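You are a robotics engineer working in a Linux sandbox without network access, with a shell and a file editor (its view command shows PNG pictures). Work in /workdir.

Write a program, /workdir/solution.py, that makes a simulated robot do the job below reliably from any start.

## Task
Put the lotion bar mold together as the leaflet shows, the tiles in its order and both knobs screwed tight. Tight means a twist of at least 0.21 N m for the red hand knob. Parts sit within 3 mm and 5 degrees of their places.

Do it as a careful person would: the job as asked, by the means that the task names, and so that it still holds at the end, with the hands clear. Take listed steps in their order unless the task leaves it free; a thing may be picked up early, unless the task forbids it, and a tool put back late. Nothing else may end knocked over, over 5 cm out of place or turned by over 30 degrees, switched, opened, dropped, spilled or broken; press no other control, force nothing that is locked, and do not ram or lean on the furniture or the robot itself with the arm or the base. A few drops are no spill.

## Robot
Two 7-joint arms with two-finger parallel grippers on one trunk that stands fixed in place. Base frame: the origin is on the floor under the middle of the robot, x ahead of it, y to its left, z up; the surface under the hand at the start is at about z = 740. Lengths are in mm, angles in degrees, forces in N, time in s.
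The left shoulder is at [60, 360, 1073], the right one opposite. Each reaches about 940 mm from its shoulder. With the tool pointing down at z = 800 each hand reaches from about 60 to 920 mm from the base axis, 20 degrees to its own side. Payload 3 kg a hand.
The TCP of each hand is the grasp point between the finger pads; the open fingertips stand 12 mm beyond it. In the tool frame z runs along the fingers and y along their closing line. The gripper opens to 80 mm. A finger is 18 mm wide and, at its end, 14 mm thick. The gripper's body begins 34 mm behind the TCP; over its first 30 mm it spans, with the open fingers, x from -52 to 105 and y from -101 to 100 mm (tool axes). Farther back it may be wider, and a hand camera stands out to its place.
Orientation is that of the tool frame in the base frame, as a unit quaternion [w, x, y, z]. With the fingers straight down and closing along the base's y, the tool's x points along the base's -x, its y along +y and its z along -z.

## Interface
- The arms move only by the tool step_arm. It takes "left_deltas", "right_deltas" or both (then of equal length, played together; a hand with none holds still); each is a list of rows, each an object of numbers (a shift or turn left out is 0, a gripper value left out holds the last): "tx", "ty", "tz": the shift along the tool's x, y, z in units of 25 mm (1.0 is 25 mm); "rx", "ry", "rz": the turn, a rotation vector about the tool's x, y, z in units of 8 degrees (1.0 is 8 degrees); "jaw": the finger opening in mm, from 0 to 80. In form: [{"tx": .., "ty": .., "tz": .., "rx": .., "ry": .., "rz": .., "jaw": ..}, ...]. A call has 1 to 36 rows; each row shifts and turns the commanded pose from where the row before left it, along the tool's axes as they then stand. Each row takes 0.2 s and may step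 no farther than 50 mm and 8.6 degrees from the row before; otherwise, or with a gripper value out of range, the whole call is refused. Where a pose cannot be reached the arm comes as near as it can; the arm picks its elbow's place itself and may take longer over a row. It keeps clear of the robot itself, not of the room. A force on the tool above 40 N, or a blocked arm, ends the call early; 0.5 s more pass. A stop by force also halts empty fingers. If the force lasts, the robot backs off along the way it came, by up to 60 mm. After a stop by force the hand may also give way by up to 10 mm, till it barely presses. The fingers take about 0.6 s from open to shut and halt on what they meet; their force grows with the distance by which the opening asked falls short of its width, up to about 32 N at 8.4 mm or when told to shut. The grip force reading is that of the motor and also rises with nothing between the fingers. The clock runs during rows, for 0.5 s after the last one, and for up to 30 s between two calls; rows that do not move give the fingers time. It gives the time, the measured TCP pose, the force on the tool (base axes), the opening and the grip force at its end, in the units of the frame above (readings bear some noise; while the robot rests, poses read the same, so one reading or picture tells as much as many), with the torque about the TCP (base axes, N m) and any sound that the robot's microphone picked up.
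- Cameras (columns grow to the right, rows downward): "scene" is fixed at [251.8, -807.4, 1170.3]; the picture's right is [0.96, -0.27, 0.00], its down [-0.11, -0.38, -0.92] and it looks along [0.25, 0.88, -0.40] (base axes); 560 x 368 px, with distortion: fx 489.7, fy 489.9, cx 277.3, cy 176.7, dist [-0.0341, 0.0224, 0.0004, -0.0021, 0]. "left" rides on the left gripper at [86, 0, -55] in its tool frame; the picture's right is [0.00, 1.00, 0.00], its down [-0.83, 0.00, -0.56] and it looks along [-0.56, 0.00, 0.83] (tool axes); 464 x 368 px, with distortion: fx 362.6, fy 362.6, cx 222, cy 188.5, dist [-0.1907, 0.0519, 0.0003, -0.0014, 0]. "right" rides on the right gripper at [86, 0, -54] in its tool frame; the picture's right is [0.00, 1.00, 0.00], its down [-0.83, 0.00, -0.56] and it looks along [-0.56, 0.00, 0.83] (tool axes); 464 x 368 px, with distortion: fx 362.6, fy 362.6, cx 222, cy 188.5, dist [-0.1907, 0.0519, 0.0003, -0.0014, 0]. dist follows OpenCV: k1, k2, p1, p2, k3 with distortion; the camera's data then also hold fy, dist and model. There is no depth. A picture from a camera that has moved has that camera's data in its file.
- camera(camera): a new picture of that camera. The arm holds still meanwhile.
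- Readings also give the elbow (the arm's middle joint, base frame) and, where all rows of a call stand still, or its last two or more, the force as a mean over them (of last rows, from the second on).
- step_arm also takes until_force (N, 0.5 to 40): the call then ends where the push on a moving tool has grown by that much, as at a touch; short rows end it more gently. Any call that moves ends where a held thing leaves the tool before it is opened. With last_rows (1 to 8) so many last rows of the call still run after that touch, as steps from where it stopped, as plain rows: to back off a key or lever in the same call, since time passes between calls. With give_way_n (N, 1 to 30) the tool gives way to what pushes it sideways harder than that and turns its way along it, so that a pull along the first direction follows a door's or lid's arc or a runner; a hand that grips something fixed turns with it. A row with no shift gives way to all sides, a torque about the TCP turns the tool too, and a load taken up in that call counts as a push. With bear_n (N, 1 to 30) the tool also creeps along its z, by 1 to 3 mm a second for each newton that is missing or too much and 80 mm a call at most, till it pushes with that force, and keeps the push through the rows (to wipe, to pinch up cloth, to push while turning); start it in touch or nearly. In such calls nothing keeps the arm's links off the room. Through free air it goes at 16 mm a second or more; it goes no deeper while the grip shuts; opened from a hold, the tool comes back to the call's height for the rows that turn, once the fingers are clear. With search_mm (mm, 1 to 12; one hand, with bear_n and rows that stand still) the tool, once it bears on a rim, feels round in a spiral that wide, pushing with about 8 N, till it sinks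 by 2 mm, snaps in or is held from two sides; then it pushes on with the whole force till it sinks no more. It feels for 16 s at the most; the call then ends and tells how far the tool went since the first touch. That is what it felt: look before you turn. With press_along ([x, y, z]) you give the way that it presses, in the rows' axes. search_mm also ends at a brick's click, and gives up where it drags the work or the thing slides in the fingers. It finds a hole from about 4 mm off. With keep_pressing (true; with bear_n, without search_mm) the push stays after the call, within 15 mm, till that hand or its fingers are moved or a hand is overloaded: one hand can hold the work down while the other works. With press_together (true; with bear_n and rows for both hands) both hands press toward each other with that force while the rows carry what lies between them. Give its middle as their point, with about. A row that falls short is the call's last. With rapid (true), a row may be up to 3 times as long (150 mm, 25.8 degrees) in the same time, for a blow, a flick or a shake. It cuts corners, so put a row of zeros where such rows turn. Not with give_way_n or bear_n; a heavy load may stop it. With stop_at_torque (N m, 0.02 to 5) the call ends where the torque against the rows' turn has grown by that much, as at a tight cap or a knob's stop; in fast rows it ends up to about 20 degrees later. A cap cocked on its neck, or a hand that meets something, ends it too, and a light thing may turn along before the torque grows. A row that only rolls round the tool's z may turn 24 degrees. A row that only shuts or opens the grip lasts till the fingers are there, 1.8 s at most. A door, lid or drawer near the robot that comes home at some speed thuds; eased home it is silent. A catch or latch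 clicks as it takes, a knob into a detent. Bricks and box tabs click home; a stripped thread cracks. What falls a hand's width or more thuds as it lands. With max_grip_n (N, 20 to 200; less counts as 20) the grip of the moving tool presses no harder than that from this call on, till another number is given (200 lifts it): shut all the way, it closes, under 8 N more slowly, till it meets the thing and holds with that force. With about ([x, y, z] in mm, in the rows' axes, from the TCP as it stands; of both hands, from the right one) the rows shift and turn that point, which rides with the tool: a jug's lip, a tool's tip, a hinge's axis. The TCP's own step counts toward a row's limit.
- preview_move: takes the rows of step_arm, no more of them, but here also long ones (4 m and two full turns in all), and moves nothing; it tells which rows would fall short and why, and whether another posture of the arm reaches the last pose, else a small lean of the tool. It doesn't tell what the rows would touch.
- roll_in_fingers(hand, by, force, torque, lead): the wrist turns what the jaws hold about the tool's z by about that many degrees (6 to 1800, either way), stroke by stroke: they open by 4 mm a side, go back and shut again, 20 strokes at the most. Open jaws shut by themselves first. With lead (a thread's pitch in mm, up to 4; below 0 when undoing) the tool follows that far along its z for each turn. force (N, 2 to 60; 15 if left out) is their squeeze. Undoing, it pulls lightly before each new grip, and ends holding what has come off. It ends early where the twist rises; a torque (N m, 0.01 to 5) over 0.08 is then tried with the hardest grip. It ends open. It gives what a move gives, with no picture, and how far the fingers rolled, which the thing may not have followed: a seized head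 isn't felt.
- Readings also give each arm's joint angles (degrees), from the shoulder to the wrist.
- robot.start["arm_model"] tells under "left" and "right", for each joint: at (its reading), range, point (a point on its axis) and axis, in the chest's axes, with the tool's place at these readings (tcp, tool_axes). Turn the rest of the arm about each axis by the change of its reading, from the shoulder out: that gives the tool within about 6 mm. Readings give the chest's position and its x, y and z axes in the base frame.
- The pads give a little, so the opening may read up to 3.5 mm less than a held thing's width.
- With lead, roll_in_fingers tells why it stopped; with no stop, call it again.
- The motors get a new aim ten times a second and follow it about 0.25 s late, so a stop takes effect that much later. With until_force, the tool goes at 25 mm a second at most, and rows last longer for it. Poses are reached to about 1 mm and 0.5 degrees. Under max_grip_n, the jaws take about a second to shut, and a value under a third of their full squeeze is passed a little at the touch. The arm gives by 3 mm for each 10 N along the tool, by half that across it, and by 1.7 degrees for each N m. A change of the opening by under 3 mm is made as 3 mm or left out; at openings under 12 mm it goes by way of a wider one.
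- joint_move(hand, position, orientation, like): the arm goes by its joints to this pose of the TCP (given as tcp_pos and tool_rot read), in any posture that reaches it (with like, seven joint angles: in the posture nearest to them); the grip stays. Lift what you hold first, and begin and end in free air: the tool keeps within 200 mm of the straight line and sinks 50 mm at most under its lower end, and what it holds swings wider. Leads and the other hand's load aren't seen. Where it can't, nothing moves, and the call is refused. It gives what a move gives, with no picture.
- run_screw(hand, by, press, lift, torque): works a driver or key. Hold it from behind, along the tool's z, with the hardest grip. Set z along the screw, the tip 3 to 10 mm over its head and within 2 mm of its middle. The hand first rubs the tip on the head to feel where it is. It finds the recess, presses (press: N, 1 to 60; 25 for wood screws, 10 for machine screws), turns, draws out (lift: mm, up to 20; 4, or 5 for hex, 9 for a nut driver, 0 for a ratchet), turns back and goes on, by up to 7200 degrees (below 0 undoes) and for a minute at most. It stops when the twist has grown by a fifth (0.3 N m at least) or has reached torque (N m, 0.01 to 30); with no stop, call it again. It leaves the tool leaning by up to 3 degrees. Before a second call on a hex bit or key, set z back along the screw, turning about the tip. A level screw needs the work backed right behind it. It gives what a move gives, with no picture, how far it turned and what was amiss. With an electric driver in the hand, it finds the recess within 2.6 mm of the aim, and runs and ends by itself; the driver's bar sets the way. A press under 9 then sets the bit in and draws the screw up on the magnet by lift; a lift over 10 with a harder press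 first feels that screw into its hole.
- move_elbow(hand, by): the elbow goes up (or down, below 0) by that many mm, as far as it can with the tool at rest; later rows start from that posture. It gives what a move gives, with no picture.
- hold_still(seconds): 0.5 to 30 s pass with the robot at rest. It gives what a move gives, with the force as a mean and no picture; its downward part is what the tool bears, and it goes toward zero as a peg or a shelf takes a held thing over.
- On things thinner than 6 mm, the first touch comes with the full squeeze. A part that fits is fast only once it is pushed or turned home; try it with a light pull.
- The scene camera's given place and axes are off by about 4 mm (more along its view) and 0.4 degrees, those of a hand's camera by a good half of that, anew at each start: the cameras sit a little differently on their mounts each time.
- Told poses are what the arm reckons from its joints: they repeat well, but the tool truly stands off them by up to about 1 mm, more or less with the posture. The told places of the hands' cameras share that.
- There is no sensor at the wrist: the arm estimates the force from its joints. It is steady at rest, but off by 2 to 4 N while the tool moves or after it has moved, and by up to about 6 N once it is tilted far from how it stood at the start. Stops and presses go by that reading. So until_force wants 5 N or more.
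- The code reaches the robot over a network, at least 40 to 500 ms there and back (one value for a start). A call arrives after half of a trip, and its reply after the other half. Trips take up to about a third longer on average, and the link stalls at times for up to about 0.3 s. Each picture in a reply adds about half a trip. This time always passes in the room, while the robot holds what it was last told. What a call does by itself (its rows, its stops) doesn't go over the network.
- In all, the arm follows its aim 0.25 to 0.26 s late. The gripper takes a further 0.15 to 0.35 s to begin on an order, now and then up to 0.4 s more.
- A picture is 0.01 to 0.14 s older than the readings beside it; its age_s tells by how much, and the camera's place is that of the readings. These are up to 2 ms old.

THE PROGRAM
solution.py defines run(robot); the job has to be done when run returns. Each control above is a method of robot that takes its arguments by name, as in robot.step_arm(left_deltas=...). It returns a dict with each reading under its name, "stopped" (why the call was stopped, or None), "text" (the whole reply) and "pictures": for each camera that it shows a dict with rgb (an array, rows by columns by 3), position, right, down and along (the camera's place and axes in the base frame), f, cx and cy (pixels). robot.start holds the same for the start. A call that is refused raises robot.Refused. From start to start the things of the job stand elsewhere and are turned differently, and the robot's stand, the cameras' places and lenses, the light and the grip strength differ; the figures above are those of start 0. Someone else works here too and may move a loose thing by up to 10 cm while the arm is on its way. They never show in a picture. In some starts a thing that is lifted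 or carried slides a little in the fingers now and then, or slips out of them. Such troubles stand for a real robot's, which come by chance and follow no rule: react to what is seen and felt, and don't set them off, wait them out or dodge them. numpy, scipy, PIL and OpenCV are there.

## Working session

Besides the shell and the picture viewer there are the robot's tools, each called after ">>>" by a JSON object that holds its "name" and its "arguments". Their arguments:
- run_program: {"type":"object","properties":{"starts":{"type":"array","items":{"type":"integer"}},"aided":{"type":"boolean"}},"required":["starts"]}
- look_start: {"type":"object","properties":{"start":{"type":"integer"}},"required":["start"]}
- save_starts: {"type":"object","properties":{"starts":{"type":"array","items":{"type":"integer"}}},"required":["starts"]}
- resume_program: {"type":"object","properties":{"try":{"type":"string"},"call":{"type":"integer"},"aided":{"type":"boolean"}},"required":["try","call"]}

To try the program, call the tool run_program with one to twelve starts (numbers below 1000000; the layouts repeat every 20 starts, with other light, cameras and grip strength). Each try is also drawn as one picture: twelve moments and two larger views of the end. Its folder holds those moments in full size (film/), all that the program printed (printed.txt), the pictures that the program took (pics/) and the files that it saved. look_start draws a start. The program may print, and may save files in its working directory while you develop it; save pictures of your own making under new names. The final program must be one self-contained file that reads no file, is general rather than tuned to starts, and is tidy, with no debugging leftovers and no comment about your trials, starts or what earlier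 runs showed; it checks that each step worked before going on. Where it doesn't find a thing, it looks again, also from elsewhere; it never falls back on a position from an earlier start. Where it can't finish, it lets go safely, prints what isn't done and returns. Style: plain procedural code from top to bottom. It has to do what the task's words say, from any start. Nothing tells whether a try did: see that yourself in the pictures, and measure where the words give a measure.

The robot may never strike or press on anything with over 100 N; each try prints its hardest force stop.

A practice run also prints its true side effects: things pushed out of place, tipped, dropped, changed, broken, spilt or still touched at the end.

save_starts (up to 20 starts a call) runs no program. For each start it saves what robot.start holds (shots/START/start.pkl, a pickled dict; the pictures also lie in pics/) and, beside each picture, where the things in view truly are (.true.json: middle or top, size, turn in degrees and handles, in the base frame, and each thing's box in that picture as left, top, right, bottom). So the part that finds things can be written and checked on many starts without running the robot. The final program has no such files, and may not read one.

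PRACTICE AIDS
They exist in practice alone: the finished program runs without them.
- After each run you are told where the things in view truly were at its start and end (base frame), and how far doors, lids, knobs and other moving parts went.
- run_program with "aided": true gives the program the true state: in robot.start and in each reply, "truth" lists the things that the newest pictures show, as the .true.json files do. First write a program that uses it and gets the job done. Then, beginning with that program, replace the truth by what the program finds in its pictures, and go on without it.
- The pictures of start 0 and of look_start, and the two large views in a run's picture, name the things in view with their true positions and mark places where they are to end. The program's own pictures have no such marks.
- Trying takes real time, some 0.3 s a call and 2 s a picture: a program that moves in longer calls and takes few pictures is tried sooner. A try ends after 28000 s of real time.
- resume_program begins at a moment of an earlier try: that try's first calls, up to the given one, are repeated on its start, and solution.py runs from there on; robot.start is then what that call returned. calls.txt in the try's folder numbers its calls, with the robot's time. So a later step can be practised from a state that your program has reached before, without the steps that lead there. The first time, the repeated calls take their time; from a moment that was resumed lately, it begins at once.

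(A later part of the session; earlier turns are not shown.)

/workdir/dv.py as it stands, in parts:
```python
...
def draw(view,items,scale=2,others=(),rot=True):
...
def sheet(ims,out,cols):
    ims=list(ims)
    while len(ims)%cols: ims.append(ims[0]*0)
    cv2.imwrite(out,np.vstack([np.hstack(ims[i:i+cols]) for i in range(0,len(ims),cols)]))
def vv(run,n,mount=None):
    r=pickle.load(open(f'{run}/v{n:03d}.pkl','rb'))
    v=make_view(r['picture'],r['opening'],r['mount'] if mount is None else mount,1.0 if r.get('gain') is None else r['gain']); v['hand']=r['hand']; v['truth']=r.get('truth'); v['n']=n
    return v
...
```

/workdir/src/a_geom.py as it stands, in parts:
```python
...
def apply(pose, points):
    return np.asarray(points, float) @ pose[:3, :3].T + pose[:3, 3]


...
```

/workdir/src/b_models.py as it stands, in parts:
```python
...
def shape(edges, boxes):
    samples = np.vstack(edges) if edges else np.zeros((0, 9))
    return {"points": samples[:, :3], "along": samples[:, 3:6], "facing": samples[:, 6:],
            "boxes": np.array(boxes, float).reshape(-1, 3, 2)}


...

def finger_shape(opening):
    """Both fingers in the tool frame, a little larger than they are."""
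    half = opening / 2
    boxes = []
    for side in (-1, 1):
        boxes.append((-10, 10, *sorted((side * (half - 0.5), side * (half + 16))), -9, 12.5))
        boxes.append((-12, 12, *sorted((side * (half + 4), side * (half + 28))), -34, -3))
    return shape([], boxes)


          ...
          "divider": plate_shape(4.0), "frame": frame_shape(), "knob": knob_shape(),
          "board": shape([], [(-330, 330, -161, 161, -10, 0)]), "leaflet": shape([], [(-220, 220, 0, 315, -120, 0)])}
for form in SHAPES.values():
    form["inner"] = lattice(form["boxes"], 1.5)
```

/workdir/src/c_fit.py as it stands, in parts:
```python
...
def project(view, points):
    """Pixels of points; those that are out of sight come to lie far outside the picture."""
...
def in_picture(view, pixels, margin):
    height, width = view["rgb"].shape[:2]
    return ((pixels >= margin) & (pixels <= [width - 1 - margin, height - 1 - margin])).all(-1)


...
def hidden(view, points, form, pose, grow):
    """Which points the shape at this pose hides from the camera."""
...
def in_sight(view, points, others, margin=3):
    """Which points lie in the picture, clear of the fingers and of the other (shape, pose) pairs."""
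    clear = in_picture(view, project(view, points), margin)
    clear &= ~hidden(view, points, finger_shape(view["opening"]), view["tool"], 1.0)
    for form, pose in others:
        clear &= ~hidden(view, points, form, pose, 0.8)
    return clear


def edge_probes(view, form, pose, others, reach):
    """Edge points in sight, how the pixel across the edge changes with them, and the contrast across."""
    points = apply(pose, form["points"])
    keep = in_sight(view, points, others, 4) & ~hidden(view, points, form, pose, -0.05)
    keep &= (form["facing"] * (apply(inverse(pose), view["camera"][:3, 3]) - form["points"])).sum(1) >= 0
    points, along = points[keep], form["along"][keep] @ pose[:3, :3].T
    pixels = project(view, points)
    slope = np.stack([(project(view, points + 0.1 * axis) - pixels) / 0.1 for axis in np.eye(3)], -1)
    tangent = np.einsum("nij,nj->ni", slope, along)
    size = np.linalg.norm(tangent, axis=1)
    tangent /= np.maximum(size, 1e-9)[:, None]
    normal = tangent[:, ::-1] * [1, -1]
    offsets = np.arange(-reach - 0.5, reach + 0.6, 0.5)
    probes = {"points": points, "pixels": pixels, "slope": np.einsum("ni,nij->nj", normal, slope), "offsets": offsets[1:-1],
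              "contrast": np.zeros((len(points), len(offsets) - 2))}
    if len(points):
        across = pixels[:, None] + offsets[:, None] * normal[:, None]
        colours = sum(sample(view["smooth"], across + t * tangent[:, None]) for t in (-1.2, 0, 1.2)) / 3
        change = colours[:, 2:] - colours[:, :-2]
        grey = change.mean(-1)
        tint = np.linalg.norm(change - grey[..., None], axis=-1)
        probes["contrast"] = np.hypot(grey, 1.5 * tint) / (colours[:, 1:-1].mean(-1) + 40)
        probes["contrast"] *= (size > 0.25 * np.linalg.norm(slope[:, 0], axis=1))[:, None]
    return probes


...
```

```bash
cd /workdir; cat src/d_find.py src/e_arm.py src/f_room.py
```

```text
# ---------------------------------------------------------------- finding things by their colours

TABLE = 740.0
BOARD_TOP = TABLE + 10
CELL = 2.0
FIELD = np.stack(np.meshgrid(np.arange(260, 940, CELL), np.arange(-540, 720, CELL), indexing="ij"), -1)

# hue, its tolerance, least and most saturation
COLOURS = {"yellow": (51, 14, 0.45, 1), "orange": (20, 8, 0.53, 1), "pink": (330, 19, 0.17, 0.55),
           "purple": (266, 24, 0.22, 1), "green": (131, 28, 0.22, 1), "red": (1, 11, 0.3, 1),
           "teal": (184, 16, 0.25, 1), "blue": (212, 11, 0.22, 0.7), "wood": (31, 10, 0.18, 0.6),
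           "pale": (0, 180, 0, 0.21), "dark": (0, 180, 0, 0.25)}
TILE_COLOURS = ("yellow", "orange", "pink", "purple", "green")
ROW_LEVEL, ROW_PITCH = TABLE + 42, 25.0
RESTS = {"base": [(shift(), (300, 100), 20)], "frame": [(shift(z=8), (296, 78), 16)], "wall": [(shift(), (236, 8), 44)],
         "end": [(shift(), (92, 8), 38)], "divider": [(shift(), (92, 4), 38)], "tile": [(shift(z=-5), (54, 34), 7)],
         "knob": [(shift(z=-5), (26, 26), 10)]}


def white_balance(views):
    """Gains that turn the pictures' nearly grey pixels grey and even out their brightness."""
    pixels = np.vstack([view["smooth"][::4, ::4].reshape(-1, 3) for view in views])
    brightness = np.median(pixels.max(1)) / 150
    pixels = pixels[(pixels.min(1) > 60) & (pixels.max(1) < 245)]
    gain = np.ones(3)
    for limit in (0.2, 0.12, 0.08):
        balanced = pixels * gain
        grey = pixels[np.ptp(balanced, axis=1) < limit * balanced.max(1)]
        if len(grey) > 100:
            gain = np.median(grey.mean(1, keepdims=True) / grey, axis=0)
    return gain / brightness


def colour_map(view, colour):
    """How well each pixel goes with a colour, from 0 to 1."""
    hue, saturation, value = np.moveaxis(view["hsv"], -1, 0)
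    middle, tolerance, least, most = COLOURS[colour]
    inside = (np.abs(wrapped(hue - middle)) <= tolerance) & (saturation >= least) & (saturation <= most)
    return np.float32(inside * {"pale": value, "dark": np.clip(2.8 - 5 * value, 0, 1)}.get(colour, 1))


def overhead(views, colour, z, others):
    """A map of the field at the level z: how well each cell goes with a colour."""
    points = np.dstack([FIELD, np.full(FIELD.shape[:2], z)])
    total, weight = np.zeros((2, *FIELD.shape[:2]), np.float32)
    for view in views:
        eye = view["camera"][:3, 3]
        below = eye + (points[::3, ::3] - eye) * (eye[2] - TABLE) / (eye[2] - z)
        seen = in_sight(view, below.reshape(-1, 3), others).reshape(below.shape[:2])
        seen = ndimage.binary_erosion(seen).repeat(3, 0).repeat(3, 1)[:len(points), :points.shape[1]]
        nearness = seen * (300 / np.linalg.norm(points - eye, axis=-1)) ** 4
        total += nearness * sample(colour_map(view, colour), project(view, points))
        weight += nearness
    return total / np.maximum(weight, 1e-6)


def rectangles(picture, size, window, count):
    """The best places (score, x, y, yaw) of a rectangle, less its window, that stands out in a map."""
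    inner, hole = (tuple(int(side / CELL) // 2 * 2 + 1 for side in sides) for sides in (size, window))
    outer = (inner[0] + 6, inner[1] + 6)
    rows, columns = np.nonzero(picture > 0.1)
    if not len(rows):
        return []
    middle = np.array([rows.min() + rows.max(), columns.min() + columns.max()]) / 2
    half = int(np.hypot(np.ptp(rows), np.ptp(columns)) / 2) + 8
    reach, places = np.array(outer) * 2 // 3, []
    for yaw in np.arange(0, 180, np.clip(400 / size[0], 2, 10)):
        axes = turn(z=yaw)[:2, :2]
        warp = np.c_[axes, middle - axes @ [half, half]]
        turned = cv2.warpAffine(picture, warp[::-1], (2 * half, 2 * half), flags=cv2.INTER_LINEAR | cv2.WARP_INVERSE_MAP)
        whole, face, gap = (cv2.boxFilter(turned, -1, sides, normalize=False) for sides in (outer, inner, hole))
        area = float(np.prod(inner) - np.prod(hole))
        score = (face - gap) / area - (whole - face + gap) / float(np.prod(outer) - area)
        for _ in range(count):
            _, best, _, peak = cv2.minMaxLoc(score)
            places.append((best, *(FIELD[0, 0] + CELL * (warp @ (*peak, 1))), yaw))
            cv2.rectangle(score, peak - reach, peak + reach, 0, -1)
    kept = []
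    for place in sorted(places, reverse=True):
        offsets = [turn(z=-other[3])[:2, :2] @ np.subtract(place[1:3], other[1:3]) for other in kept]
        if place[0] > 0.08 and all((np.abs(offset) > np.add(size, 16) / 2).any() for offset in offsets):
            kept.append(place)
    return kept[:count]


def colour_share(views, kind, colour, pose, others):
    """The share of a part's body that shows its colour, where it is in sight."""
    points = apply(pose, SHAPES[kind]["inner"][::1 + len(SHAPES[kind]["inner"]) // 400])
    shown = [sample(colour_map(view, colour), project(view, points)[None])[0][in_sight(view, points, others)] > 0
             for view in views]
    shown = np.concatenate(shown)
    return shown.mean() if len(shown) > 10 else 0.0


def find_board(views):
    blue = ndimage.binary_opening(overhead(views, "blue", BOARD_TOP, ()) > 0.5, iterations=2)
    labels, count = ndimage.label(ndimage.binary_dilation(blue, iterations=8))
    if count == 0:
        return None
    largest = labels == 1 + np.bincount(labels.ravel())[1:].argmax()
    (x, y), (first, second), yaw = cv2.minAreaRect(np.float32(FIELD[blue & largest]))
    return flat_pose(x, y, BOARD_TOP, yaw + 90 * (second > first))


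def read_leaflet(views):
    """The leaflet's pose, and the tiles' colours from left to right in its picture from above."""
    for view in views:
        spots = []
        for colour in TILE_COLOURS:
            _, _, stats, centres = cv2.connectedComponentsWithStats(np.uint8(colour_map(view, colour)))
            large = 1 + np.argsort(-stats[1:, cv2.CC_STAT_AREA])[:5]
            spots.append([(*on_level(view, centres[i], ROW_LEVEL)[0], colour) for i in large
                          if stats[i, cv2.CC_STAT_AREA] > 60 and in_picture(view, centres[i], 22)])
        for row in itertools.product(*spots):
            row = sorted(row, key=lambda spot: -spot[1])
            places = np.array([spot[:3] for spot in row])
            step = (places[4] - places[0]) / 4
            if abs(length(step) - ROW_PITCH) < 3 and np.abs(np.diff(places, axis=0) - step).max() < 4:
                pose = flat_pose(*places.mean(0), np.degrees(np.arctan2(step[1], step[0])))
                return pose @ turn(x=60) @ shift(-102, -49, 0), [spot[3] for spot in row]
    return None, None


def find_parts(views, kind, colour, count, others):
    """The poses of up to count parts of a kind, the likeliest first."""
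    found = []
    for rest, size, top in RESTS[kind]:
        picture = overhead(views, colour, BOARD_TOP + top, others)
        for score, x, y, yaw in rectangles(picture, size, (200, 54) if kind == "frame" else (0, 0), count + 3):
            pose, share = fit(views, SHAPES[kind], flat_pose(x, y, BOARD_TOP, yaw) @ rest, others,
                              search=(6, 6, 12, 0, 0, 0), freedom=(5, 5, 5, 1, 1, 3))
            if kind in ("tile", "knob"):
                likely = score > 0.55 or (score > 0.35 and share > 0.55)
            else:
                likely = share > 0.48
            if likely and colour_share(views, kind, colour, pose, others) > 0.6:
                found.append((score * share, pose))
    return [pose for _, pose in sorted(found, key=lambda pair: -pair[0])[:count]]


# ---------------------------------------------------------------- moving an arm
# An arm's poses are kept as its camera reckons them; "aim" is the pose last commanded.

DOWN = turn(y=180)
SIDE = {"left": 1, "right": -1}
OPEN = 80.0


def tool_pose(x, y, z, yaw=0.0, tilt=0.0):
    """Fingers down. At yaw 0 the camera is on the robot's side; tilt raises it."""
    return flat_pose(x, y, z, yaw) @ turn(y=tilt) @ DOWN


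def take_reading(arm, reply):
    hand = arm["hand"]
    w, x, y, z = reply[hand + "_tool_rot"]
    arm["pose"] = shift(*(reply[hand + "_tcp_pos"] + arm["offset"]))
    arm["pose"][:3, :3] = Rotation.from_quat([x, y, z, w]).as_matrix()
    arm["opening"], arm["force"] = reply[hand + "_width"], np.array(reply[hand + "_ft_force"])
    arm["stopped"] = reply["stopped"]


def new_arm(robot, hand):
    told = make_view(robot.start["pictures"][hand], OPEN, MOUNT)["tool"][:3, 3]
    arm = {"robot": robot, "hand": hand, "offset": told - robot.start[hand + "_tcp_pos"], "mount": MOUNT,
           "gain": 1.0}
    take_reading(arm, robot.start)
    arm["aim"] = arm["pose"]
    return arm


def between(start, goal, pace):
    """Poses from start to goal, at most pace mm and 8 degrees apart."""
    step = difference(goal, start)
    count = max(1, int(np.ceil(max(length(step[:3]) / pace, length(step[3:]) / 8))))
    return [nudged(start, step * (i + 1) / count) for i in range(count)]


def rows_through(poses):
    rows = []
    for here, there in zip(poses, poses[1:]):
        local = inverse(here) @ there
        values = np.r_[local[:3, 3] / 25, rotation_vector(local) / 8]
        rows.append(dict(zip(("tx", "ty", "tz", "rx", "ry", "rz"), values.tolist())))
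    return rows


def move(arm, *path, jaw=None, pace=40.0, rest=1, **options):
    """Moves through the poses, then rests for some rows. Tells whether the tool got there."""
    poses = [arm["aim"]]
    for goal in path:
        poses += between(poses[-1], goal, pace)
    rows = rows_through(poses) + [{} for _ in range(rest)]
    if jaw is not None:
        rows[0]["jaw"] = float(jaw)
    for first in range(0, len(rows), 36):
        take_reading(arm, arm["robot"].step_arm(**{arm["hand"] + "_deltas": rows[first:first + 36]}, **options))
        miss = difference(arm["pose"], poses[min(first + 36, len(poses) - 1)])
        if arm["stopped"] or length(miss[:3]) > 6 or length(miss[3:]) > 3:
            arm["aim"] = arm["pose"]
            return False
    arm["aim"] = nudged(poses[-1], 0.5 * miss)
    return True


def look(arm):
    picture = arm["robot"].camera(camera=arm["hand"])["pictures"][arm["hand"]]
    return make_view(picture, arm["opening"], arm["mount"], arm["gain"])


# ---------------------------------------------------------------- reach and room for the hand

TRAVEL = 905.0
REACH = 700.0


def skin(box, spacing):
    """Points on the faces of a box."""
    axes = [np.linspace(low, high, 2 + int((high - low) // spacing)) for low, high in np.reshape(box, (3, 2))]
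    points = np.stack(np.meshgrid(*axes), -1).reshape(-1, 3)
    return points[((points == points.min(0)) | (points == points.max(0))).any(1)]


FINGER = np.vstack([skin((-9, 9, 0, 14.5, -6, FINGERTIP), 3)]
                   + [skin((-10, 10, 6, 16 + 0.66 * (-6 - z), z, z + 1), 4) for z in (-10, -14, -18, -22, -28)])
PALM = np.vstack([skin((-22, 22, -101, 101, -70, -34), 7), skin((-53, -22, -40, 40, -70, -44), 7),
                  skin((22, 112, -25, 25, -70, -50), 7), skin((-60, 112, -101, 101, -130, -70), 20),
                  skin((-60, 60, -60, 60, -260, -130), 20)])


def hand_points(opening):
    finger = FINGER + (0, opening / 2, 0)
    return np.vstack([finger, finger * (1, -1, 1), PALM])


def room(points, others):
    """The least distance, up to 30 mm, from points to the table and the other (shape, pose) pairs."""
    least = min(30.0, points[:, 2].min() - TABLE)
    for form, pose in others:
        local, boxes = apply(inverse(pose), points), form["boxes"]
        near = local[((local > boxes[:, :, 0].min(0) - 30) & (local < boxes[:, :, 1].max(0) + 30)).all(1), None]
        if len(near):
            out = np.maximum(boxes[:, :, 0] - near, near - boxes[:, :, 1])
            least = min(least, (np.linalg.norm(np.maximum(out, 0), axis=2) + np.minimum(out.max(2), 0)).min())
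    return least


def bearing(hand, tool):
    """The direction from the shoulder in which the wrist is at the middle of its range."""
    return np.degrees(np.arctan2(tool[1, 3] - 360 * SIDE[hand], tool[0, 3] - 60)) - 45 * SIDE[hand]


def wrist_turn(hand, tool):
    """How far the wrist is turned from the middle of its range."""
    return wrapped(np.degrees(np.arctan2(-tool[0, 1], tool[1, 1])) - bearing(hand, tool))


def strain(hand, tool):
    """0 for a pose well within the arm's reach, 1 at its limit."""
    way = tool[:3, 3] - 207 * tool[:3, 2] - (60, 360 * SIDE[hand], 1073)
    along = way @ tool[:3, 2]
    stretch = np.hypot(along, length(way - along * tool[:3, 2]) - 88)
    return max(0.0, (stretch - REACH) / 60 + 1, (abs(wrist_turn(hand, tool)) - 90) / 60)


def raised(pose, z):
    return shift(z=max(0.0, z - pose[2, 3])) @ pose


def route(job, arm, goal):
    """Poses that lead to goal above the parts, clear of the leaflet and within the wrist's range."""
    first, last = raised(arm["aim"], TRAVEL), raised(goal, TRAVEL)
    yaws = [bearing(arm["hand"], pose) + wrist_turn(arm["hand"], pose) for pose in (first, last)]
    middle = nudged(first, np.r_[last[:3, 3] - first[:3, 3], 0, 0, yaws[1] - yaws[0]] / 2)
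    leaflet = obstacles([thing for thing in job["things"] if thing["kind"] == "leaflet"])
    ways = [[middle], *([shift(-back) @ pose for pose in (first, middle, last)] for back in (60, 120, 180))]

    def space(way):
        legs = zip([first] + way, way + [last])
        return min(room(apply(pose, PALM[::5]), leaflet) for a, b in legs for pose in between(a, b, 40))

    return [first] + next((way for way in ways if space(way) > 25), max(ways, key=space)) + [last, goal]


def obstacles(things, *but):
    return [(SHAPES[thing["kind"]], thing["pose"]) for thing in things if not any(thing is one for one in but)]


def park(job, arm):
    rest = tool_pose(400, 380 * SIDE[arm["hand"]], 1060)
    if length(difference(arm["pose"], rest)[:3]) > 20:
        move(arm, *route(job, arm, rest), rest=0)


def travel(job, arm, goal, **options):
    """Takes the other arm out of the way, and this one to goal."""
    for other in job["arms"]:
        if other is not arm:
            park(job, other)
    return move(arm, *route(job, arm, goal), **options)
```

```bash
cd /workdir; cat x_first.py dev_log.py dv.py lg.sh show.py
```

```text
STOCK = (("base", "wood", 1), ("frame", "dark", 1), ("wall", "pale", 2), ("end", "teal", 2), ("divider", "pale", 4),
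         ("knob", "red", 2), *(("tile", colour, 1) for colour in TILE_COLOURS))
THICK = {"tile": 54, "wall": 8, "end": 8, "divider": 4, "frame": 78, "knob": 29}
ENTRY = {"tile": 5, "wall": 6, "end": 38, "divider": 38, "frame": 21, "knob": 13}

def survey(job):
    views = []
    for arm, ys in zip(job["arms"], ((420, 160, 130, 380), (-240, 20, 50, -200))):
        own = []
        for y, (x, z, tilt) in zip(ys, ((530, 1110, 28), (530, 1110, 28), (560, 1060, 5), (560, 1060, 5))):
            travel(job, arm, tool_pose(x, y, z, 0, tilt)); own.append(look(arm))
        arm["mount"], arm["gain"] = camera_mount(own), white_balance(own)
        views += [make_view(v["picture"], v["opening"], arm["mount"], arm["gain"]) for v in own]
    leaflet, job["order"] = read_leaflet(views)
    job["things"] += [{"kind": "leaflet", "pose": leaflet}, {"kind": "board", "pose": find_board(views)}]
    for kind, colour, count in STOCK:
        others = obstacles([t for t in job["things"] if t["kind"] in ("leaflet", "base", "wall")])
        for pose in find_parts(views, kind, colour, count, others):
            job["things"].append({"kind": kind, "colour": colour, "pose": pose, "seat": None})
            log("found", kind, colour, pose[:3, 3], heading(pose))
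    base = job["base"] = next(t for t in job["things"] if t["kind"] == "base")
    def red(side):
        pts = apply(base["pose"], [(x, side * 46, 20) for x in range(-90, 91, 10)])
        return sum((sample(colour_map(v, "red"), project(v, pts)[None])[0] * in_sight(v, pts, ())).sum() for v in views)
    if red(1) > red(-1): base["pose"] = base["pose"] @ turn(z=180)

def measure_base(job, arm):
    base = job["base"]; views = []
    s = SIDE[arm["hand"]]; c = base["pose"][:3, 3]
    for yaw, off in ((-90 * s, (0, 70 * s)), (-45 * s, (-50, -10 * s)), (0, (-60, -50 * s))):
        travel(job, arm, tool_pose(c[0] + off[0], c[1] + off[1], 880, yaw)); views.append(look(arm))
    pose, share = fit(views, SHAPES["base"], base["pose"], obstacles(job["things"], base), search=(4, 4, 4, 0, 0, 1), freedom=(5, 5, 5, .3, .3, 3))
    log("base", arm["hand"], difference(pose, base["pose"]), share, pose[:3, 3], lean(pose))
    arm["base"] = base["pose"] = pose

def grips(kind):
    if kind == "tile":
        return [(abs(o) / 6 + abs(t) / 8, tool_pose(0, o, 14.5 + abs(t) / 10, yaw, t)) for yaw in (90, -90) for o in (0, -6, 6) for t in (0, -8, 8, -16, 16, 24, 32)]
    if kind == "knob":
        return [(0, tool_pose(0, 0, 15, yaw, 0)) for yaw in range(0, 360, 60)]
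    offs = (-16, 16) if kind == "end" else (0,)
    z = {"wall": 37, "end": 33, "divider": 32, "frame": 6}[kind]
    return [(abs(t) / 8, tool_pose(o, 0, z, yaw, t)) for yaw in (0, 180) for o in offs for t in (0, -8, 8)]

def best_grip(job, arm, part, seat):
    others = obstacles(job["things"], part)
    opening = min(80, THICK[part["kind"]] + 12)
    best = (np.inf,)
    for cost, grip in grips(part["kind"]):
        for flip in (range(0, 360, 60) if part["kind"] == "knob" else (0, 180)):
            goal = job["base"]["pose"] @ seat @ turn(z=flip)
            st = [strain(arm["hand"], p @ grip) for p in (part["pose"], goal)]
            c = cost + 3 * sum(s * s for s in st) + sum(abs(wrist_turn(arm["hand"], p @ grip)) for p in (part["pose"], goal)) / 90
            if max(st) > 1 or c > best[0]: continue
            rm = [room(apply(p @ grip, hand_points(o)), others) for p, o in ((part["pose"], opening), (goal, min(80, THICK[part["kind"]] + 5)))]
            c += sum(max(0, 4 - r) ** 2 / 2 for r in rm)
            if c < best[0]: best = (c, grip, seat @ turn(z=flip), rm, st)
    return best

def put(job, parts, seat):
    options = [(best_grip(job, arm, part, seat), arm, part) for arm in job["arms"] for part in parts if part["seat"] is None]
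    (cost, grip, seat, rm, st), arm, part = min(options, key=lambda o: o[0][0] + (o[1]["hand"] == "right"))
    kind, form = part["kind"], SHAPES[part["kind"]]
    log("PUT", kind, part["colour"], arm["hand"], "cost", round(cost, 1), "room", np.array(rm), "strain", np.array(st), "grip", grip[:3, 3], round(180 - lean(grip)))
    if "base" not in arm: measure_base(job, arm)
    others = obstacles(job["things"], part)
    travel(job, arm, shift(z=70) @ part["pose"] @ grip, jaw=80)
    views = [look(arm)]
    tries = [part["pose"] @ turn(z=a) for a in ((0, 20, 40) if kind == "knob" else (0,))]
    pose, share = max((fit(views, form, g, others, search=(4, 4, 5, 0, 0, 3), freedom=(5, 5, 5, 10 if kind == "tile" else 1, 10 if kind == "tile" else 1, 10)) for g in tries), key=lambda r: r[1])
    log(" pre1", difference(pose, part["pose"]), round(share, 2), pose[:3, 3], round(lean(pose), 1))
    opening = min(80, THICK[kind] + 12)
    move(arm, shift(z=25) @ pose @ grip, jaw=opening, rest=3)
    views.append(look(arm))
    pose2, share = fit(views[1:], form, pose, others, search=(2, 2, 2, 0, 0, 0), freedom=(2, 2, 2, 1, 1, 2))
    log(" pre2", difference(pose2, pose), round(share, 2))
    part["pose"] = pose = pose2
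    if not move(arm, pose @ grip, pace=5, until_force=8):
        log("BLOCKED"); look(arm); move(arm, shift(z=40) @ arm["aim"]); return False
    v = look(arm)
    pose2, share = fit([v], form, pose, others, freedom=(2, 2, 2, 1, 1, 2))
    log(" at", difference(pose2, pose), round(share, 2), "inhand err", difference(inverse(v["tool"]) @ pose2, inverse(grip)))
    move(arm, jaw=0, rest=4)
    move(arm, shift(z=30) @ arm["aim"], pace=10)
    v = look(arm)
    pose2, share = fit([v], form, v["tool"] @ inverse(grip), others, search=(2, 2, 2, 0, 0, 0), freedom=(2, 2, 2, 1, 1, 2))
    held = inverse(v["tool"]) @ pose2
    log(" lifted", difference(held, inverse(grip)), round(share, 2))
    base = job["base"]; base["pose"] = arm["base"]
    goal = base["pose"] @ seat
    ok = travel(job, arm, shift(z=ENTRY[kind] + 8) @ goal @ inverse(held))
    v = look(arm)
    S, F = ((0, 8, 8, 8, 0, 0), (1, 5, 5, 8, 1, 1)) if kind == "tile" else ((8, 0, 8, 0, 6, 0), (5, 1, 5, 1, 8, 1))
    pose2, share = max((fit([v], form, v["tool"] @ held, others, search=s, freedom=F) for s in (None, S)), key=lambda r: r[1])
    log(" hover held", difference(inverse(v["tool"]) @ pose2, held), round(share, 2), "w", arm["opening"], "v", v["n"])
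    if arm["opening"] < THICK[kind] - 3.8 or share < 0.3 or not ok:
        log("LOST"); 
        move(arm, raised(arm["aim"], 1000)); look(arm)
        travel(job, arm, tool_pose(560, 150, 1080, 0, 20)); look(arm)
        return False
    held = inverse(v["tool"]) @ pose2; part["pose"] = pose2
    b2, share = fit([v], SHAPES["base"], base["pose"], obstacles(job["things"], base), search=(2, 2, 0, 0, 0, 0), freedom=(2, 2, .3, .1, .1, .5))
    log(" hover base", difference(b2, base["pose"]), round(share, 2))
    for t in job["things"]:
        if t["kind"] == "wall" and t["seat"] is not None:
            w2, share = fit([v], SHAPES["wall"], b2 @ t["seat"], obstacles(job["things"], t), freedom=(1, 1, .3, 2, .1, .3))
            l = inverse(b2 @ t["seat"]) @ w2
            log("   wall", np.r_[l[:3, 3], rotation_vector(l)], round(share, 2))
    goal = b2 @ seat @ inverse(held)
    move(arm, shift(z=ENTRY[kind] + 3) @ goal, pace=5)
    move(arm, shift(z=-3) @ goal, pace=3, until_force=8, rest=0)
    move(arm, rest=2)
    log(" DOWN", kind, "off", difference(arm["pose"], goal), "F", arm["force"])
    v = look(arm)
    if kind == "knob":
        for i in range(6):
            z0 = arm["pose"][2, 3]
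            r = arm["robot"].roll_in_fingers(hand=arm["hand"], by=1800, lead=1.25, torque=0.33)
            take_reading(arm, r); arm["aim"] = arm["pose"]
            log("  roll", difference(arm["pose"], goal), arm["opening"], [k for k in r if not k.startswith(("left", "right"))])
            look(arm)
            if r["stopped"] or z0 - arm["pose"][2, 3] < 1: break
    move(arm, jaw=min(80, THICK[kind] + 8), rest=3)
    move(arm, shift(z=35) @ arm["aim"], pace=10)
    v = look(arm)
    pose2, share = fit([v], form, b2 @ seat, others, search=(2, 2, 4, 0, 0, 0), freedom=(2, 2, 3, 2, 2, 2))
    log(" placed", difference(pose2, b2 @ seat), round(share, 2))
    part["seat"], part["pose"] = seat, b2 @ seat
    return True

def run(robot):
    job = {"arms": [new_arm(robot, h) for h in SIDE], "things": []}
    survey(job)
    def of(kind, colour=None): return [t for t in job["things"] if t["kind"] == kind and colour in (None, t["colour"])]
    steps = [(of("tile", c), flat_pose(PITCH * (i - 2), 0, BASE_TOP, 90)) for i, c in enumerate(job["order"])]
    steps += [(of("wall"), shift(0, v, WALL_FOOT)) for v in (32, -32)]
    steps += [(of("end"), flat_pose(u, 0, BASE_TOP, 90)) for u in (102, -102)]
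    steps += [(of("divider"), flat_pose(u, 0, BASE_TOP, 90)) for u in (60, 20, -20, -60)]
    steps += [(of("frame"), shift(z=MOLD_TOP))]
    steps += [(of("knob"), shift(u, 0, MOLD_TOP + FRAME_THICK)) for u in (133, -133)]
    for parts, seat in steps:
        if not put(job, parts, seat): break
    for arm in job["arms"]: park(job, arm)
# ---- development hooks
import pickle as _pk, time as _time
np.set_printoptions(suppress=True, linewidth=220, precision=2)
_LOG = open("log.txt", "w")
_N = {"view": 0, "call": 0, "t": 0}
def log(*a):
    print(f"[{_N['call']} {_N['t']:.0f}s]", *a, file=_LOG, flush=True)
class _Spy:
    def __init__(self, robot): self._r = robot; self.start = robot.start; self.Refused = robot.Refused
    def __getattr__(self, name):
        f = getattr(self._r, name)
        def g(**k):
            _N["call"] += 1
            r = f(**k)
            _N["t"] = r.get("time_s", _N["t"]); _N["last"] = r
            if name == "camera":
                _N["pic"] = r["pictures"]
                if "truth" in r: _N["truth"] = r["truth"]
            elif name != "step_arm" or r["stopped"] or "sound" in r["text"] or "hear" in r["text"]:
                log("  reply", name, {a: b for a, b in k.items() if "deltas" not in a}, (r["stopped"] or "").split(";")[0], "|", " / ".join(l for l in r["text"].splitlines() if not l.startswith(("left_", "right_", "chest", "time_s", "stopped", "left joints", "right joints"))))
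            return r
        return g
_move, _look, _new_arm = move, look, new_arm
def new_arm(robot, hand): return _new_arm(_Spy(robot), hand)
def move(arm, *path, **k):
    goal = path[-1] if path else arm["aim"]
    ok = _move(arm, *path, **k)
    log(" move", arm["hand"][0], goal[:3, 3].round(1), "miss", difference(arm["pose"], goal), "F", arm["force"], "w", arm["opening"], "elb", np.round(_N["last"][arm["hand"] + "_elbow"]), "q7", _N["last"][arm["hand"] + "_joint angles"][6], k, "" if ok else "NOT")
    return ok
def look(arm):
    v = _look(arm)
    v["n"] = _N["view"]; _N["view"] += 1
    _pk.dump({"picture": _N["pic"][arm["hand"]], "opening": arm["opening"], "mount": arm["mount"], "hand": arm["hand"], "truth": _N.get("truth"), "gain": arm.get("gain")}, open(f"v{v['n']:03d}.pkl", "wb"))
    log(" look", v["n"], "tool-read", difference(v["tool"], arm["pose"]))
    return v
_fit = fit
_FITS = []
def fit(views, form, guess, others=(), **k):
    r = _fit(views, form, guess, others, **k)
    kind = next((a for a, b in SHAPES.items() if b is form), None)
    if kind and all("n" in v for v in views):
        _pk.dump(([v["n"] for v in views], kind, guess, r, [(next(a for a, b in SHAPES.items() if b is f), p) for f, p in others], k), _FITLOG); _FITLOG.flush()
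    return r
_FITLOG = open("fits.pkl", "wb")
import glob,pickle,json,sys,time
for f in sorted(glob.glob('/workdir/src/[a-z]_*.py')): exec(compile(open(f).read(),f,'exec'))
np.set_printoptions(suppress=True,linewidth=200,precision=2)
def lv(run,n,mount=None):
    r=pickle.load(open(f'{run}/{n}.pkl','rb')); h,p=list(r['pictures'].items())[0]
    return make_view(p,r['read'][h+'_width'] if 'read' in r else 80,MOUNT if mount is None else mount)
def draw(view,items,scale=2,others=(),rot=True):
    im=cv2.resize(view['rgb'].astype(np.uint8)[:,:,::-1],None,fx=scale,fy=scale,interpolation=cv2.INTER_CUBIC)
    for i,(form,pose) in enumerate(items):
        pr=edge_probes(view,form,pose,[o for j,o in enumerate(items) if j!=i]+list(others),3)
        if not len(pr['points']): continue
        off,w=nearest_edges(pr,1.5)
        for p,o,ww in zip(pr['pixels'],off,w):
            q=(p+0.5)*scale-0.5
            cv2.circle(im,(int(q[0]*16),int(q[1]*16)),14,(0,255,0) if abs(o)<0.8 and ww>0.2 else (0,0,255),-1,cv2.LINE_AA,4)
    return cv2.rotate(im,cv2.ROTATE_180) if rot else im
def sheet(ims,out,cols):
    ims=list(ims)
    while len(ims)%cols: ims.append(ims[0]*0)
    cv2.imwrite(out,np.vstack([np.hstack(ims[i:i+cols]) for i in range(0,len(ims),cols)]))
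def vv(run,n,mount=None):
    r=pickle.load(open(f'{run}/v{n:03d}.pkl','rb'))
    v=make_view(r['picture'],r['opening'],r['mount'] if mount is None else mount,1.0 if r.get('gain') is None else r['gain']); v['hand']=r['hand']; v['truth']=r.get('truth'); v['n']=n
    return v
def survey_views(run):
    out=[]
    for ns in ((0,1,2,3),(4,5,6,7)):
        raw=[vv(run,n) for n in ns]; m=camera_mount(raw); g=white_balance(raw)
        for n in ns:
            r=pickle.load(open(f'{run}/v{n:03d}.pkl','rb')); v=make_view(r['picture'],r['opening'],m,g); v['gain']=g; out.append(v)
    return out
def truth(s):
    T={}
    for f in glob.glob(f'/workdir/shots/{s%20}/pics/*.true.json'):
        d=json.load(open(f))
        for t in (d if isinstance(d,list) else d['things']):
            if t['centre'] not in [u['centre'] for u in T.get(t['name'],[])]: T.setdefault(t['name'],[]).append(t)
    return T
def srun(s): return f'/workdir/runs/{"008" if s<30 else "009"}_start{s}'
#!/bin/bash
# usage: lg.sh run-number pattern
for d in runs/$1_start*; do echo "== $d"; grep -E "$2" $d/log.txt | cut -c1-${3:-170}; done
from dv import *
run=sys.argv[1]; cols=int(sys.argv[2]); sc=float(sys.argv[3]); ims=[]
for a in sys.argv[4:]:
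    r=run
    if ':' in a: r,a=a.split(':'); r=glob.glob(f'runs/*_start{r}')[-1] if not r.startswith('runs') else r
    im=draw(vv(r,int(a)),[],sc); cv2.putText(im,f'{r[-8:]} {a}',(150,18),0,0.55,(0,255,255),2); ims.append(im)
sheet(ims,'tmp/a.png',cols)
```

```bash
cd /workdir; sed -n '/PUT end/,$p' runs/011_start0/log.txt | cut -c1-330; echo; sed -n '/PUT frame/,$p' runs/011_start5/log.txt | cut -c1-330; echo; sed -n '/PUT tile pink/,$p' runs/011_start4/log.txt | cut -c1-330; ls runs/011_start0 | head -20; tail -12 runs/011_start0/calls.txt
```

```text
[151 224s] PUT end teal left cost 2.7 room [12.8   3.04] strain [0.   0.09] grip [16.  0. 33.] 8
[152 227s]  move l [ 408.4 -287.9  856.9] miss [10.05 34.95 47.96  2.26 -0.5  -0.05] F [-0.4  0.1 -0.5] w 79.9 elb [ 217.  159. 1277.] q7 -27.0 {'jaw': 80} NOT
[153 227s]  look 60 tool-read [-0.2   0.35 -0.24  0.12 -0.09 -0.01]
[153 227s]  pre1 [-2.11 -0.   -5.31  0.6  -0.14 -0.12] 0.86 [ 406.02 -303.97  748.59] 0.6
[154 229s]  move l [ 406.2 -288.3  806.7] miss [12.51 35.79 98.31  1.66 -0.36  0.07] F [-0.2  0.7 -0.5] w 20.5 elb [ 217.  159. 1277.] q7 -27.1 {'jaw': 20, 'rest': 3} NOT
[155 229s]  look 61 tool-read [-0.38  0.03 -0.39  0.1  -0.09  0.  ]
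[155 229s]  pre2 [-0.87 -0.04  0.32 -0.24  0.79 -0.29] 0.94
[156 231s]  move l [ 405.9 -288.2  782. ] miss [ 13.05  35.6  121.96   1.9   -1.16   0.35] F [-0.3  0.6 -0.4] w 20.5 elb [ 217.  159. 1277.] q7 -27.1 {'pace': 5, 'until_force': 8} NOT
[156 231s] BLOCKED
[157 231s]  look 62 tool-read [-0.47  0.02 -0.17  0.08 -0.09  0.01]
[158 232s]  move l [ 419.  -252.6  943.9] miss [  0.   -0.1 -39.9   0.    0.    0. ] F [-0.4  0.7 -0.4] w 20.5 elb [ 217.  159. 1277.] q7 -27.1 {} NOT
[159 237s]  move l [ 400.  380. 1060.] miss [-0.74 -0.16  0.34  0.    0.11 -0.23] F [-0.1 -0.9  0.7] w 20.5 elb [ -65.  437. 1365.] q7 9.4 {'rest': 0} 

[267 421s] PUT frame dark left cost 21.2 room [-2.47  3.96] strain [0. 0.] grip [0. 0. 6.] 0
[268 425s]  move l [624.2  64.  838.2] miss [-0.58  0.65 -0.67  0.23  0.26  0.1 ] F [ 0.6  0.5 -0.5] w 80.0 elb [ 253.  207. 1288.] q7 -69.6 {'jaw': 80} 
[269 425s]  look 105 tool-read [ 0.27 -0.16  0.03  0.07 -0.02  0.05]
[269 425s]  pre1 [ 0.08  0.16  0.08  0.54  0.08 -0.46] 0.91 [624.33  64.13 762.25] 0.6
[270 428s]  move l [624.3  64.1 793.3] miss [-0.06 -0.25 -0.25  0.01 -0.14  0.07] F [ 1.5  1.5 -0.9] w 80.0 elb [ 269.  197. 1264.] q7 -70.4 {'jaw': 80, 'rest': 3} 
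[271 428s]  look 106 tool-read [-0.03 -0.2   0.1   0.04  0.01  0.01]
[271 428s]  pre2 [ 0.21  0.01 -0.03 -0.04  1.43  0.1 ] 0.79
[272 430s]   reply step_arm {'until_force': 8} stopped in row 6 (left hand): the force on the tool changed by as much as was asked | 
[272 430s]  move l [624.7  64.1 768.2] miss [ 0.18  0.34  4.09  0.2  -0.28 -0.02] F [ 0.1 -0.4  1.1] w 80.0 elb [ 278.  195. 1251.] q7 -70.9 {'pace': 5, 'until_force': 8} NOT
[272 430s] BLOCKED
[273 430s]  look 107 tool-read [ 0.16 -0.06  0.24  0.04  0.01 -0.03]
[274 431s]  move l [624.8  64.4 812.3] miss [-0.1  -0.1  -0.1   0.   -0.16 -0.  ] F [1.6 1.1 1.2] w 80.0 elb [ 265.  204. 1274.] q7 -69.7 {} 
[275 435s]  move l [ 400.  380. 1060.] miss [-0.16 -0.18 -0.4   0.    0.23 -0.11] F [ 1.7 -0.3 -1.7] w 80.0 elb [ -63.  455. 1360.] q7 12.2 {'rest': 0} 

[79 137s] PUT tile pink left cost 36.0 room [-4.31  2.5 ] strain [0. 0.] grip [ 0.   0.  14.5] 0
[80 142s]  move l [535.6 386.6 826.2] miss [ 0.61  0.2  -1.3   0.02 -0.04 -0.17] F [ 1.5 -0.1 -0.3] w 79.7 elb [ 226.  334. 1353.] q7 -24.0 {'jaw': 80} 
[81 142s]  look 32 tool-read [ 0.3  -0.01  0.38  0.05 -0.   -0.12]
[81 142s]  pre1 [ -1.69  -1.22   3.92 -10.86  -0.96  -0.57] 1.0 [533.96 385.31 745.6 ] 11.1
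[82 144s]  move l [533.7 388.1 784.8] miss [ 1.13  0.29 -0.25 -0.15  0.03 -0.12] F [-0.1  0.5 -1.3] w 65.6 elb [ 257.  358. 1333.] q7 -47.2 {'jaw': 66, 'rest': 3} 
[83 144s]  look 33 tool-read [ 0.45  0.01  0.13  0.04  0.01 -0.13]
[83 144s]  pre2 [-0.03  0.24 -0.16 -0.27 -0.11 -0.28] 1.0
[84 147s]   reply step_arm {'until_force': 8} stopped in row 7 (left hand): the force on the tool changed by as much as was asked | 
[84 147s]  move l [533.6 388.4 759.7] miss [ 0.58 -0.02  1.02  0.23  0.13  0.16] F [-0.1  0.3  3. ] w 65.6 elb [ 275.  361. 1319.] q7 -49.9 {'pace': 5, 'until_force': 8} NOT
[84 147s] BLOCKED
[85 147s]  look 34 tool-read [ 0.47  0.47  0.22 -0.05  0.01 -0.11]
[86 148s]  move l [534.2 388.4 800.7] miss [-0.1   0.4   0.1  -0.11  0.01 -0.  ] F [ 1.3  0.6 -0.9] w 65.6 elb [ 245.  358. 1342.] q7 -45.2 {} 
[87 151s]  move l [ 400.  380. 1060.] miss [-0.48 -0.63 -0.53  0.11  0.11  0.11] F [ 1.2 -2.5 -0.6] w 65.6 elb [ -66.  359. 1374.] q7 -2.2 {'rest': 0} 
calls.txt
film
film.png
fits.pkl
log.txt
pics
printed.txt
solution.py
v000.pkl
v001.pkl
v002.pkl
v003.pkl
v004.pkl
v005.pkl
v006.pkl
v007.pkl
v008.pkl
v009.pkl
v010.pkl
v011.pkl
148 220.6 s camera
149 222.4 s step_arm
150 224.1 s step_arm
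151 224.3 s camera
152 226.9 s step_arm
153 227.2 s camera
154 229.4 s step_arm
155 229.6 s camera
156 230.6 s step_arm
157 230.8 s camera
158 231.8 s step_arm
159 237.0 s step_arm
```

```bash
cd /workdir; python show.py runs/011_start5 3 1.1 0 1 4 5 105 107; cat t_k5.py | head -60; cat runs/011_start5/printed.txt | tail -5
```

```text
from dv import *
import geo
m=camera_mount([lv('runs/007_start1','k0')])
def P(v,c): return dict(rgb=v['rgb'].astype(np.uint8),position=c[:3,3],right=c[:3,0],down=c[:3,1],along=c[:3,2],f=v['focal'][0],fy=v['focal'][1],cx=v['centre'][0],cy=v['centre'][1],dist=v['dist'])
ims=[]
for n in ('k0','k3'):
  for s in (1,-1):
    v=lv('runs/007_start1',n); v['rgb']=255*(v['rgb']/255)**0.6
    ims.append(geo.ortho(P(v,m),[9,s*39.95,0],[0,s,0],[0,0,-1],(-6,30),(-14,24),0.06))
sheet(ims,'tmp/a.png',2)
```

View /workdir/tmp/a.png

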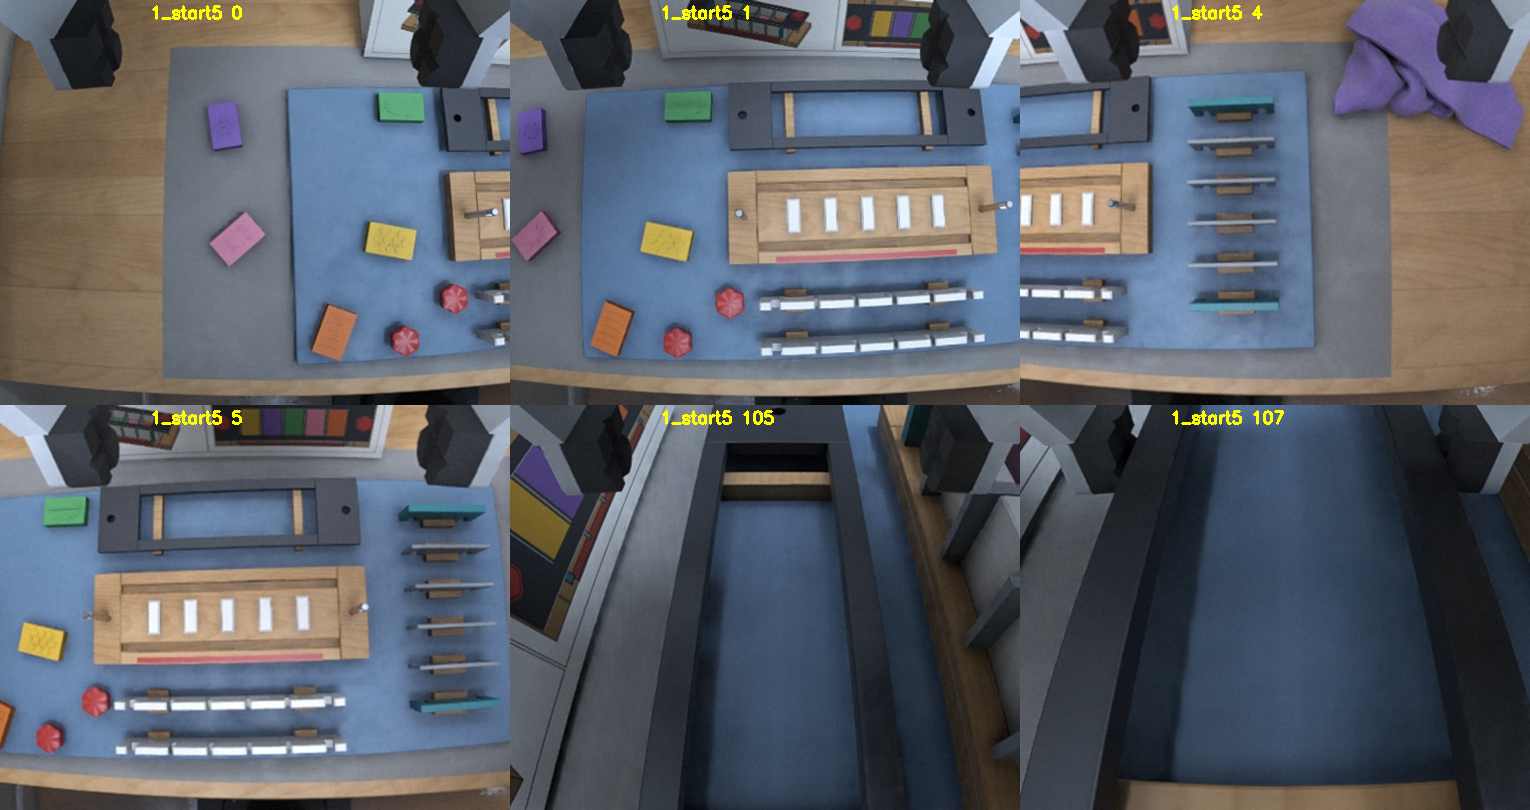

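```bash
cd /workdir
python - <<'E'
import re
p='src/b_models.py'; s=open(p).read()
s=s.replace('''def finger_shape(opening):''','''def joined(pairs):
    """One shape out of (shape, pose) pairs whose poses turn by right angles only."""
    edges = [np.c_[apply(pose, form["points"]), form["along"] @ pose[:3, :3].T, form["facing"] @ pose[:3, :3].T]
             for form, pose in pairs]
    return shape(edges, [np.sort(apply(pose, box.T).T) for form, pose in pairs for box in form["boxes"]])


def finger_shape(opening):''')
s=s.replace('''"leaflet": shape([], [(-220, 220, 0, 315, -120, 0)])}
''','''"leaflet": shape([], [(-220, 220, 0, 315, -120, 0)]),
          "frame stand": shape([], [(x - 6, x + 6, -46, 46, -12, 0) for x in (-80, 80)]),
          "wall stand": shape([], [(x - 14, x + 14, -13, 13, 0, 10) for x in (-75, 75)]),
          "end stand": shape([], [(-22, 22, -13, 13, 0, 10)]), "divider stand": shape([], [(-22, 22, -11, 11, 0, 10)])}
''')
open(p,'w').write(s)
p='src/c_fit.py'; s=open(p).read()
s=s.replace('''    clear = in_picture(view, project(view, points), margin)
    clear &= ~hidden(view, points, finger_shape(view["opening"]), view["tool"], 1.0)
    for form, pose in others:
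        clear &= ~hidden(view, points, form, pose, 0.8)
    return clear
''','''    clear = in_picture(view, project(view, points), margin)
    for form, pose in [(finger_shape(view["opening"]), view["tool"]), *others]:
        clear[clear] = ~hidden(view, points[clear], form, pose, 0.9)
    return clear
''')
s=s.replace('''    keep = in_sight(view, points, others, 4) & ~hidden(view, points, form, pose, -0.05)
''','''    keep = in_sight(view, points, others, 4)
    keep[keep] = ~hidden(view, points[keep], form, pose, -0.05)
''')
open(p,'w').write(s)
E
cat > /tmp/z.py <<'E'
from dv import *
run='runs/011_start5'
ims=[]
for n in (8,9,10):
    v=vv(run,n)
    for u in (133,-133):
        p=project(v,np.array([[510+0*u,62+u,825.]]))[0]
        if in_picture(v,p,10):
            x,y=p.astype(int); c=cv2.getRectSubPix(v['rgb'].astype(np.uint8),(90,90),(float(x),float(y)))
            ims.append(cv2.rotate(cv2.resize(c[:,:,::-1],None,fx=4,fy=4,interpolation=cv2.INTER_CUBIC),cv2.ROTATE_180))
print(len(ims))
ims=[cv2.resize(draw(vv(run,n),[],1),(464,368)) for n in (8,12,13,14,15,75,76,77)]
sheet(ims,'tmp/a.png',4)
E
cp /tmp/z.py t_z.py; python t_z.py
```

```text
2
```

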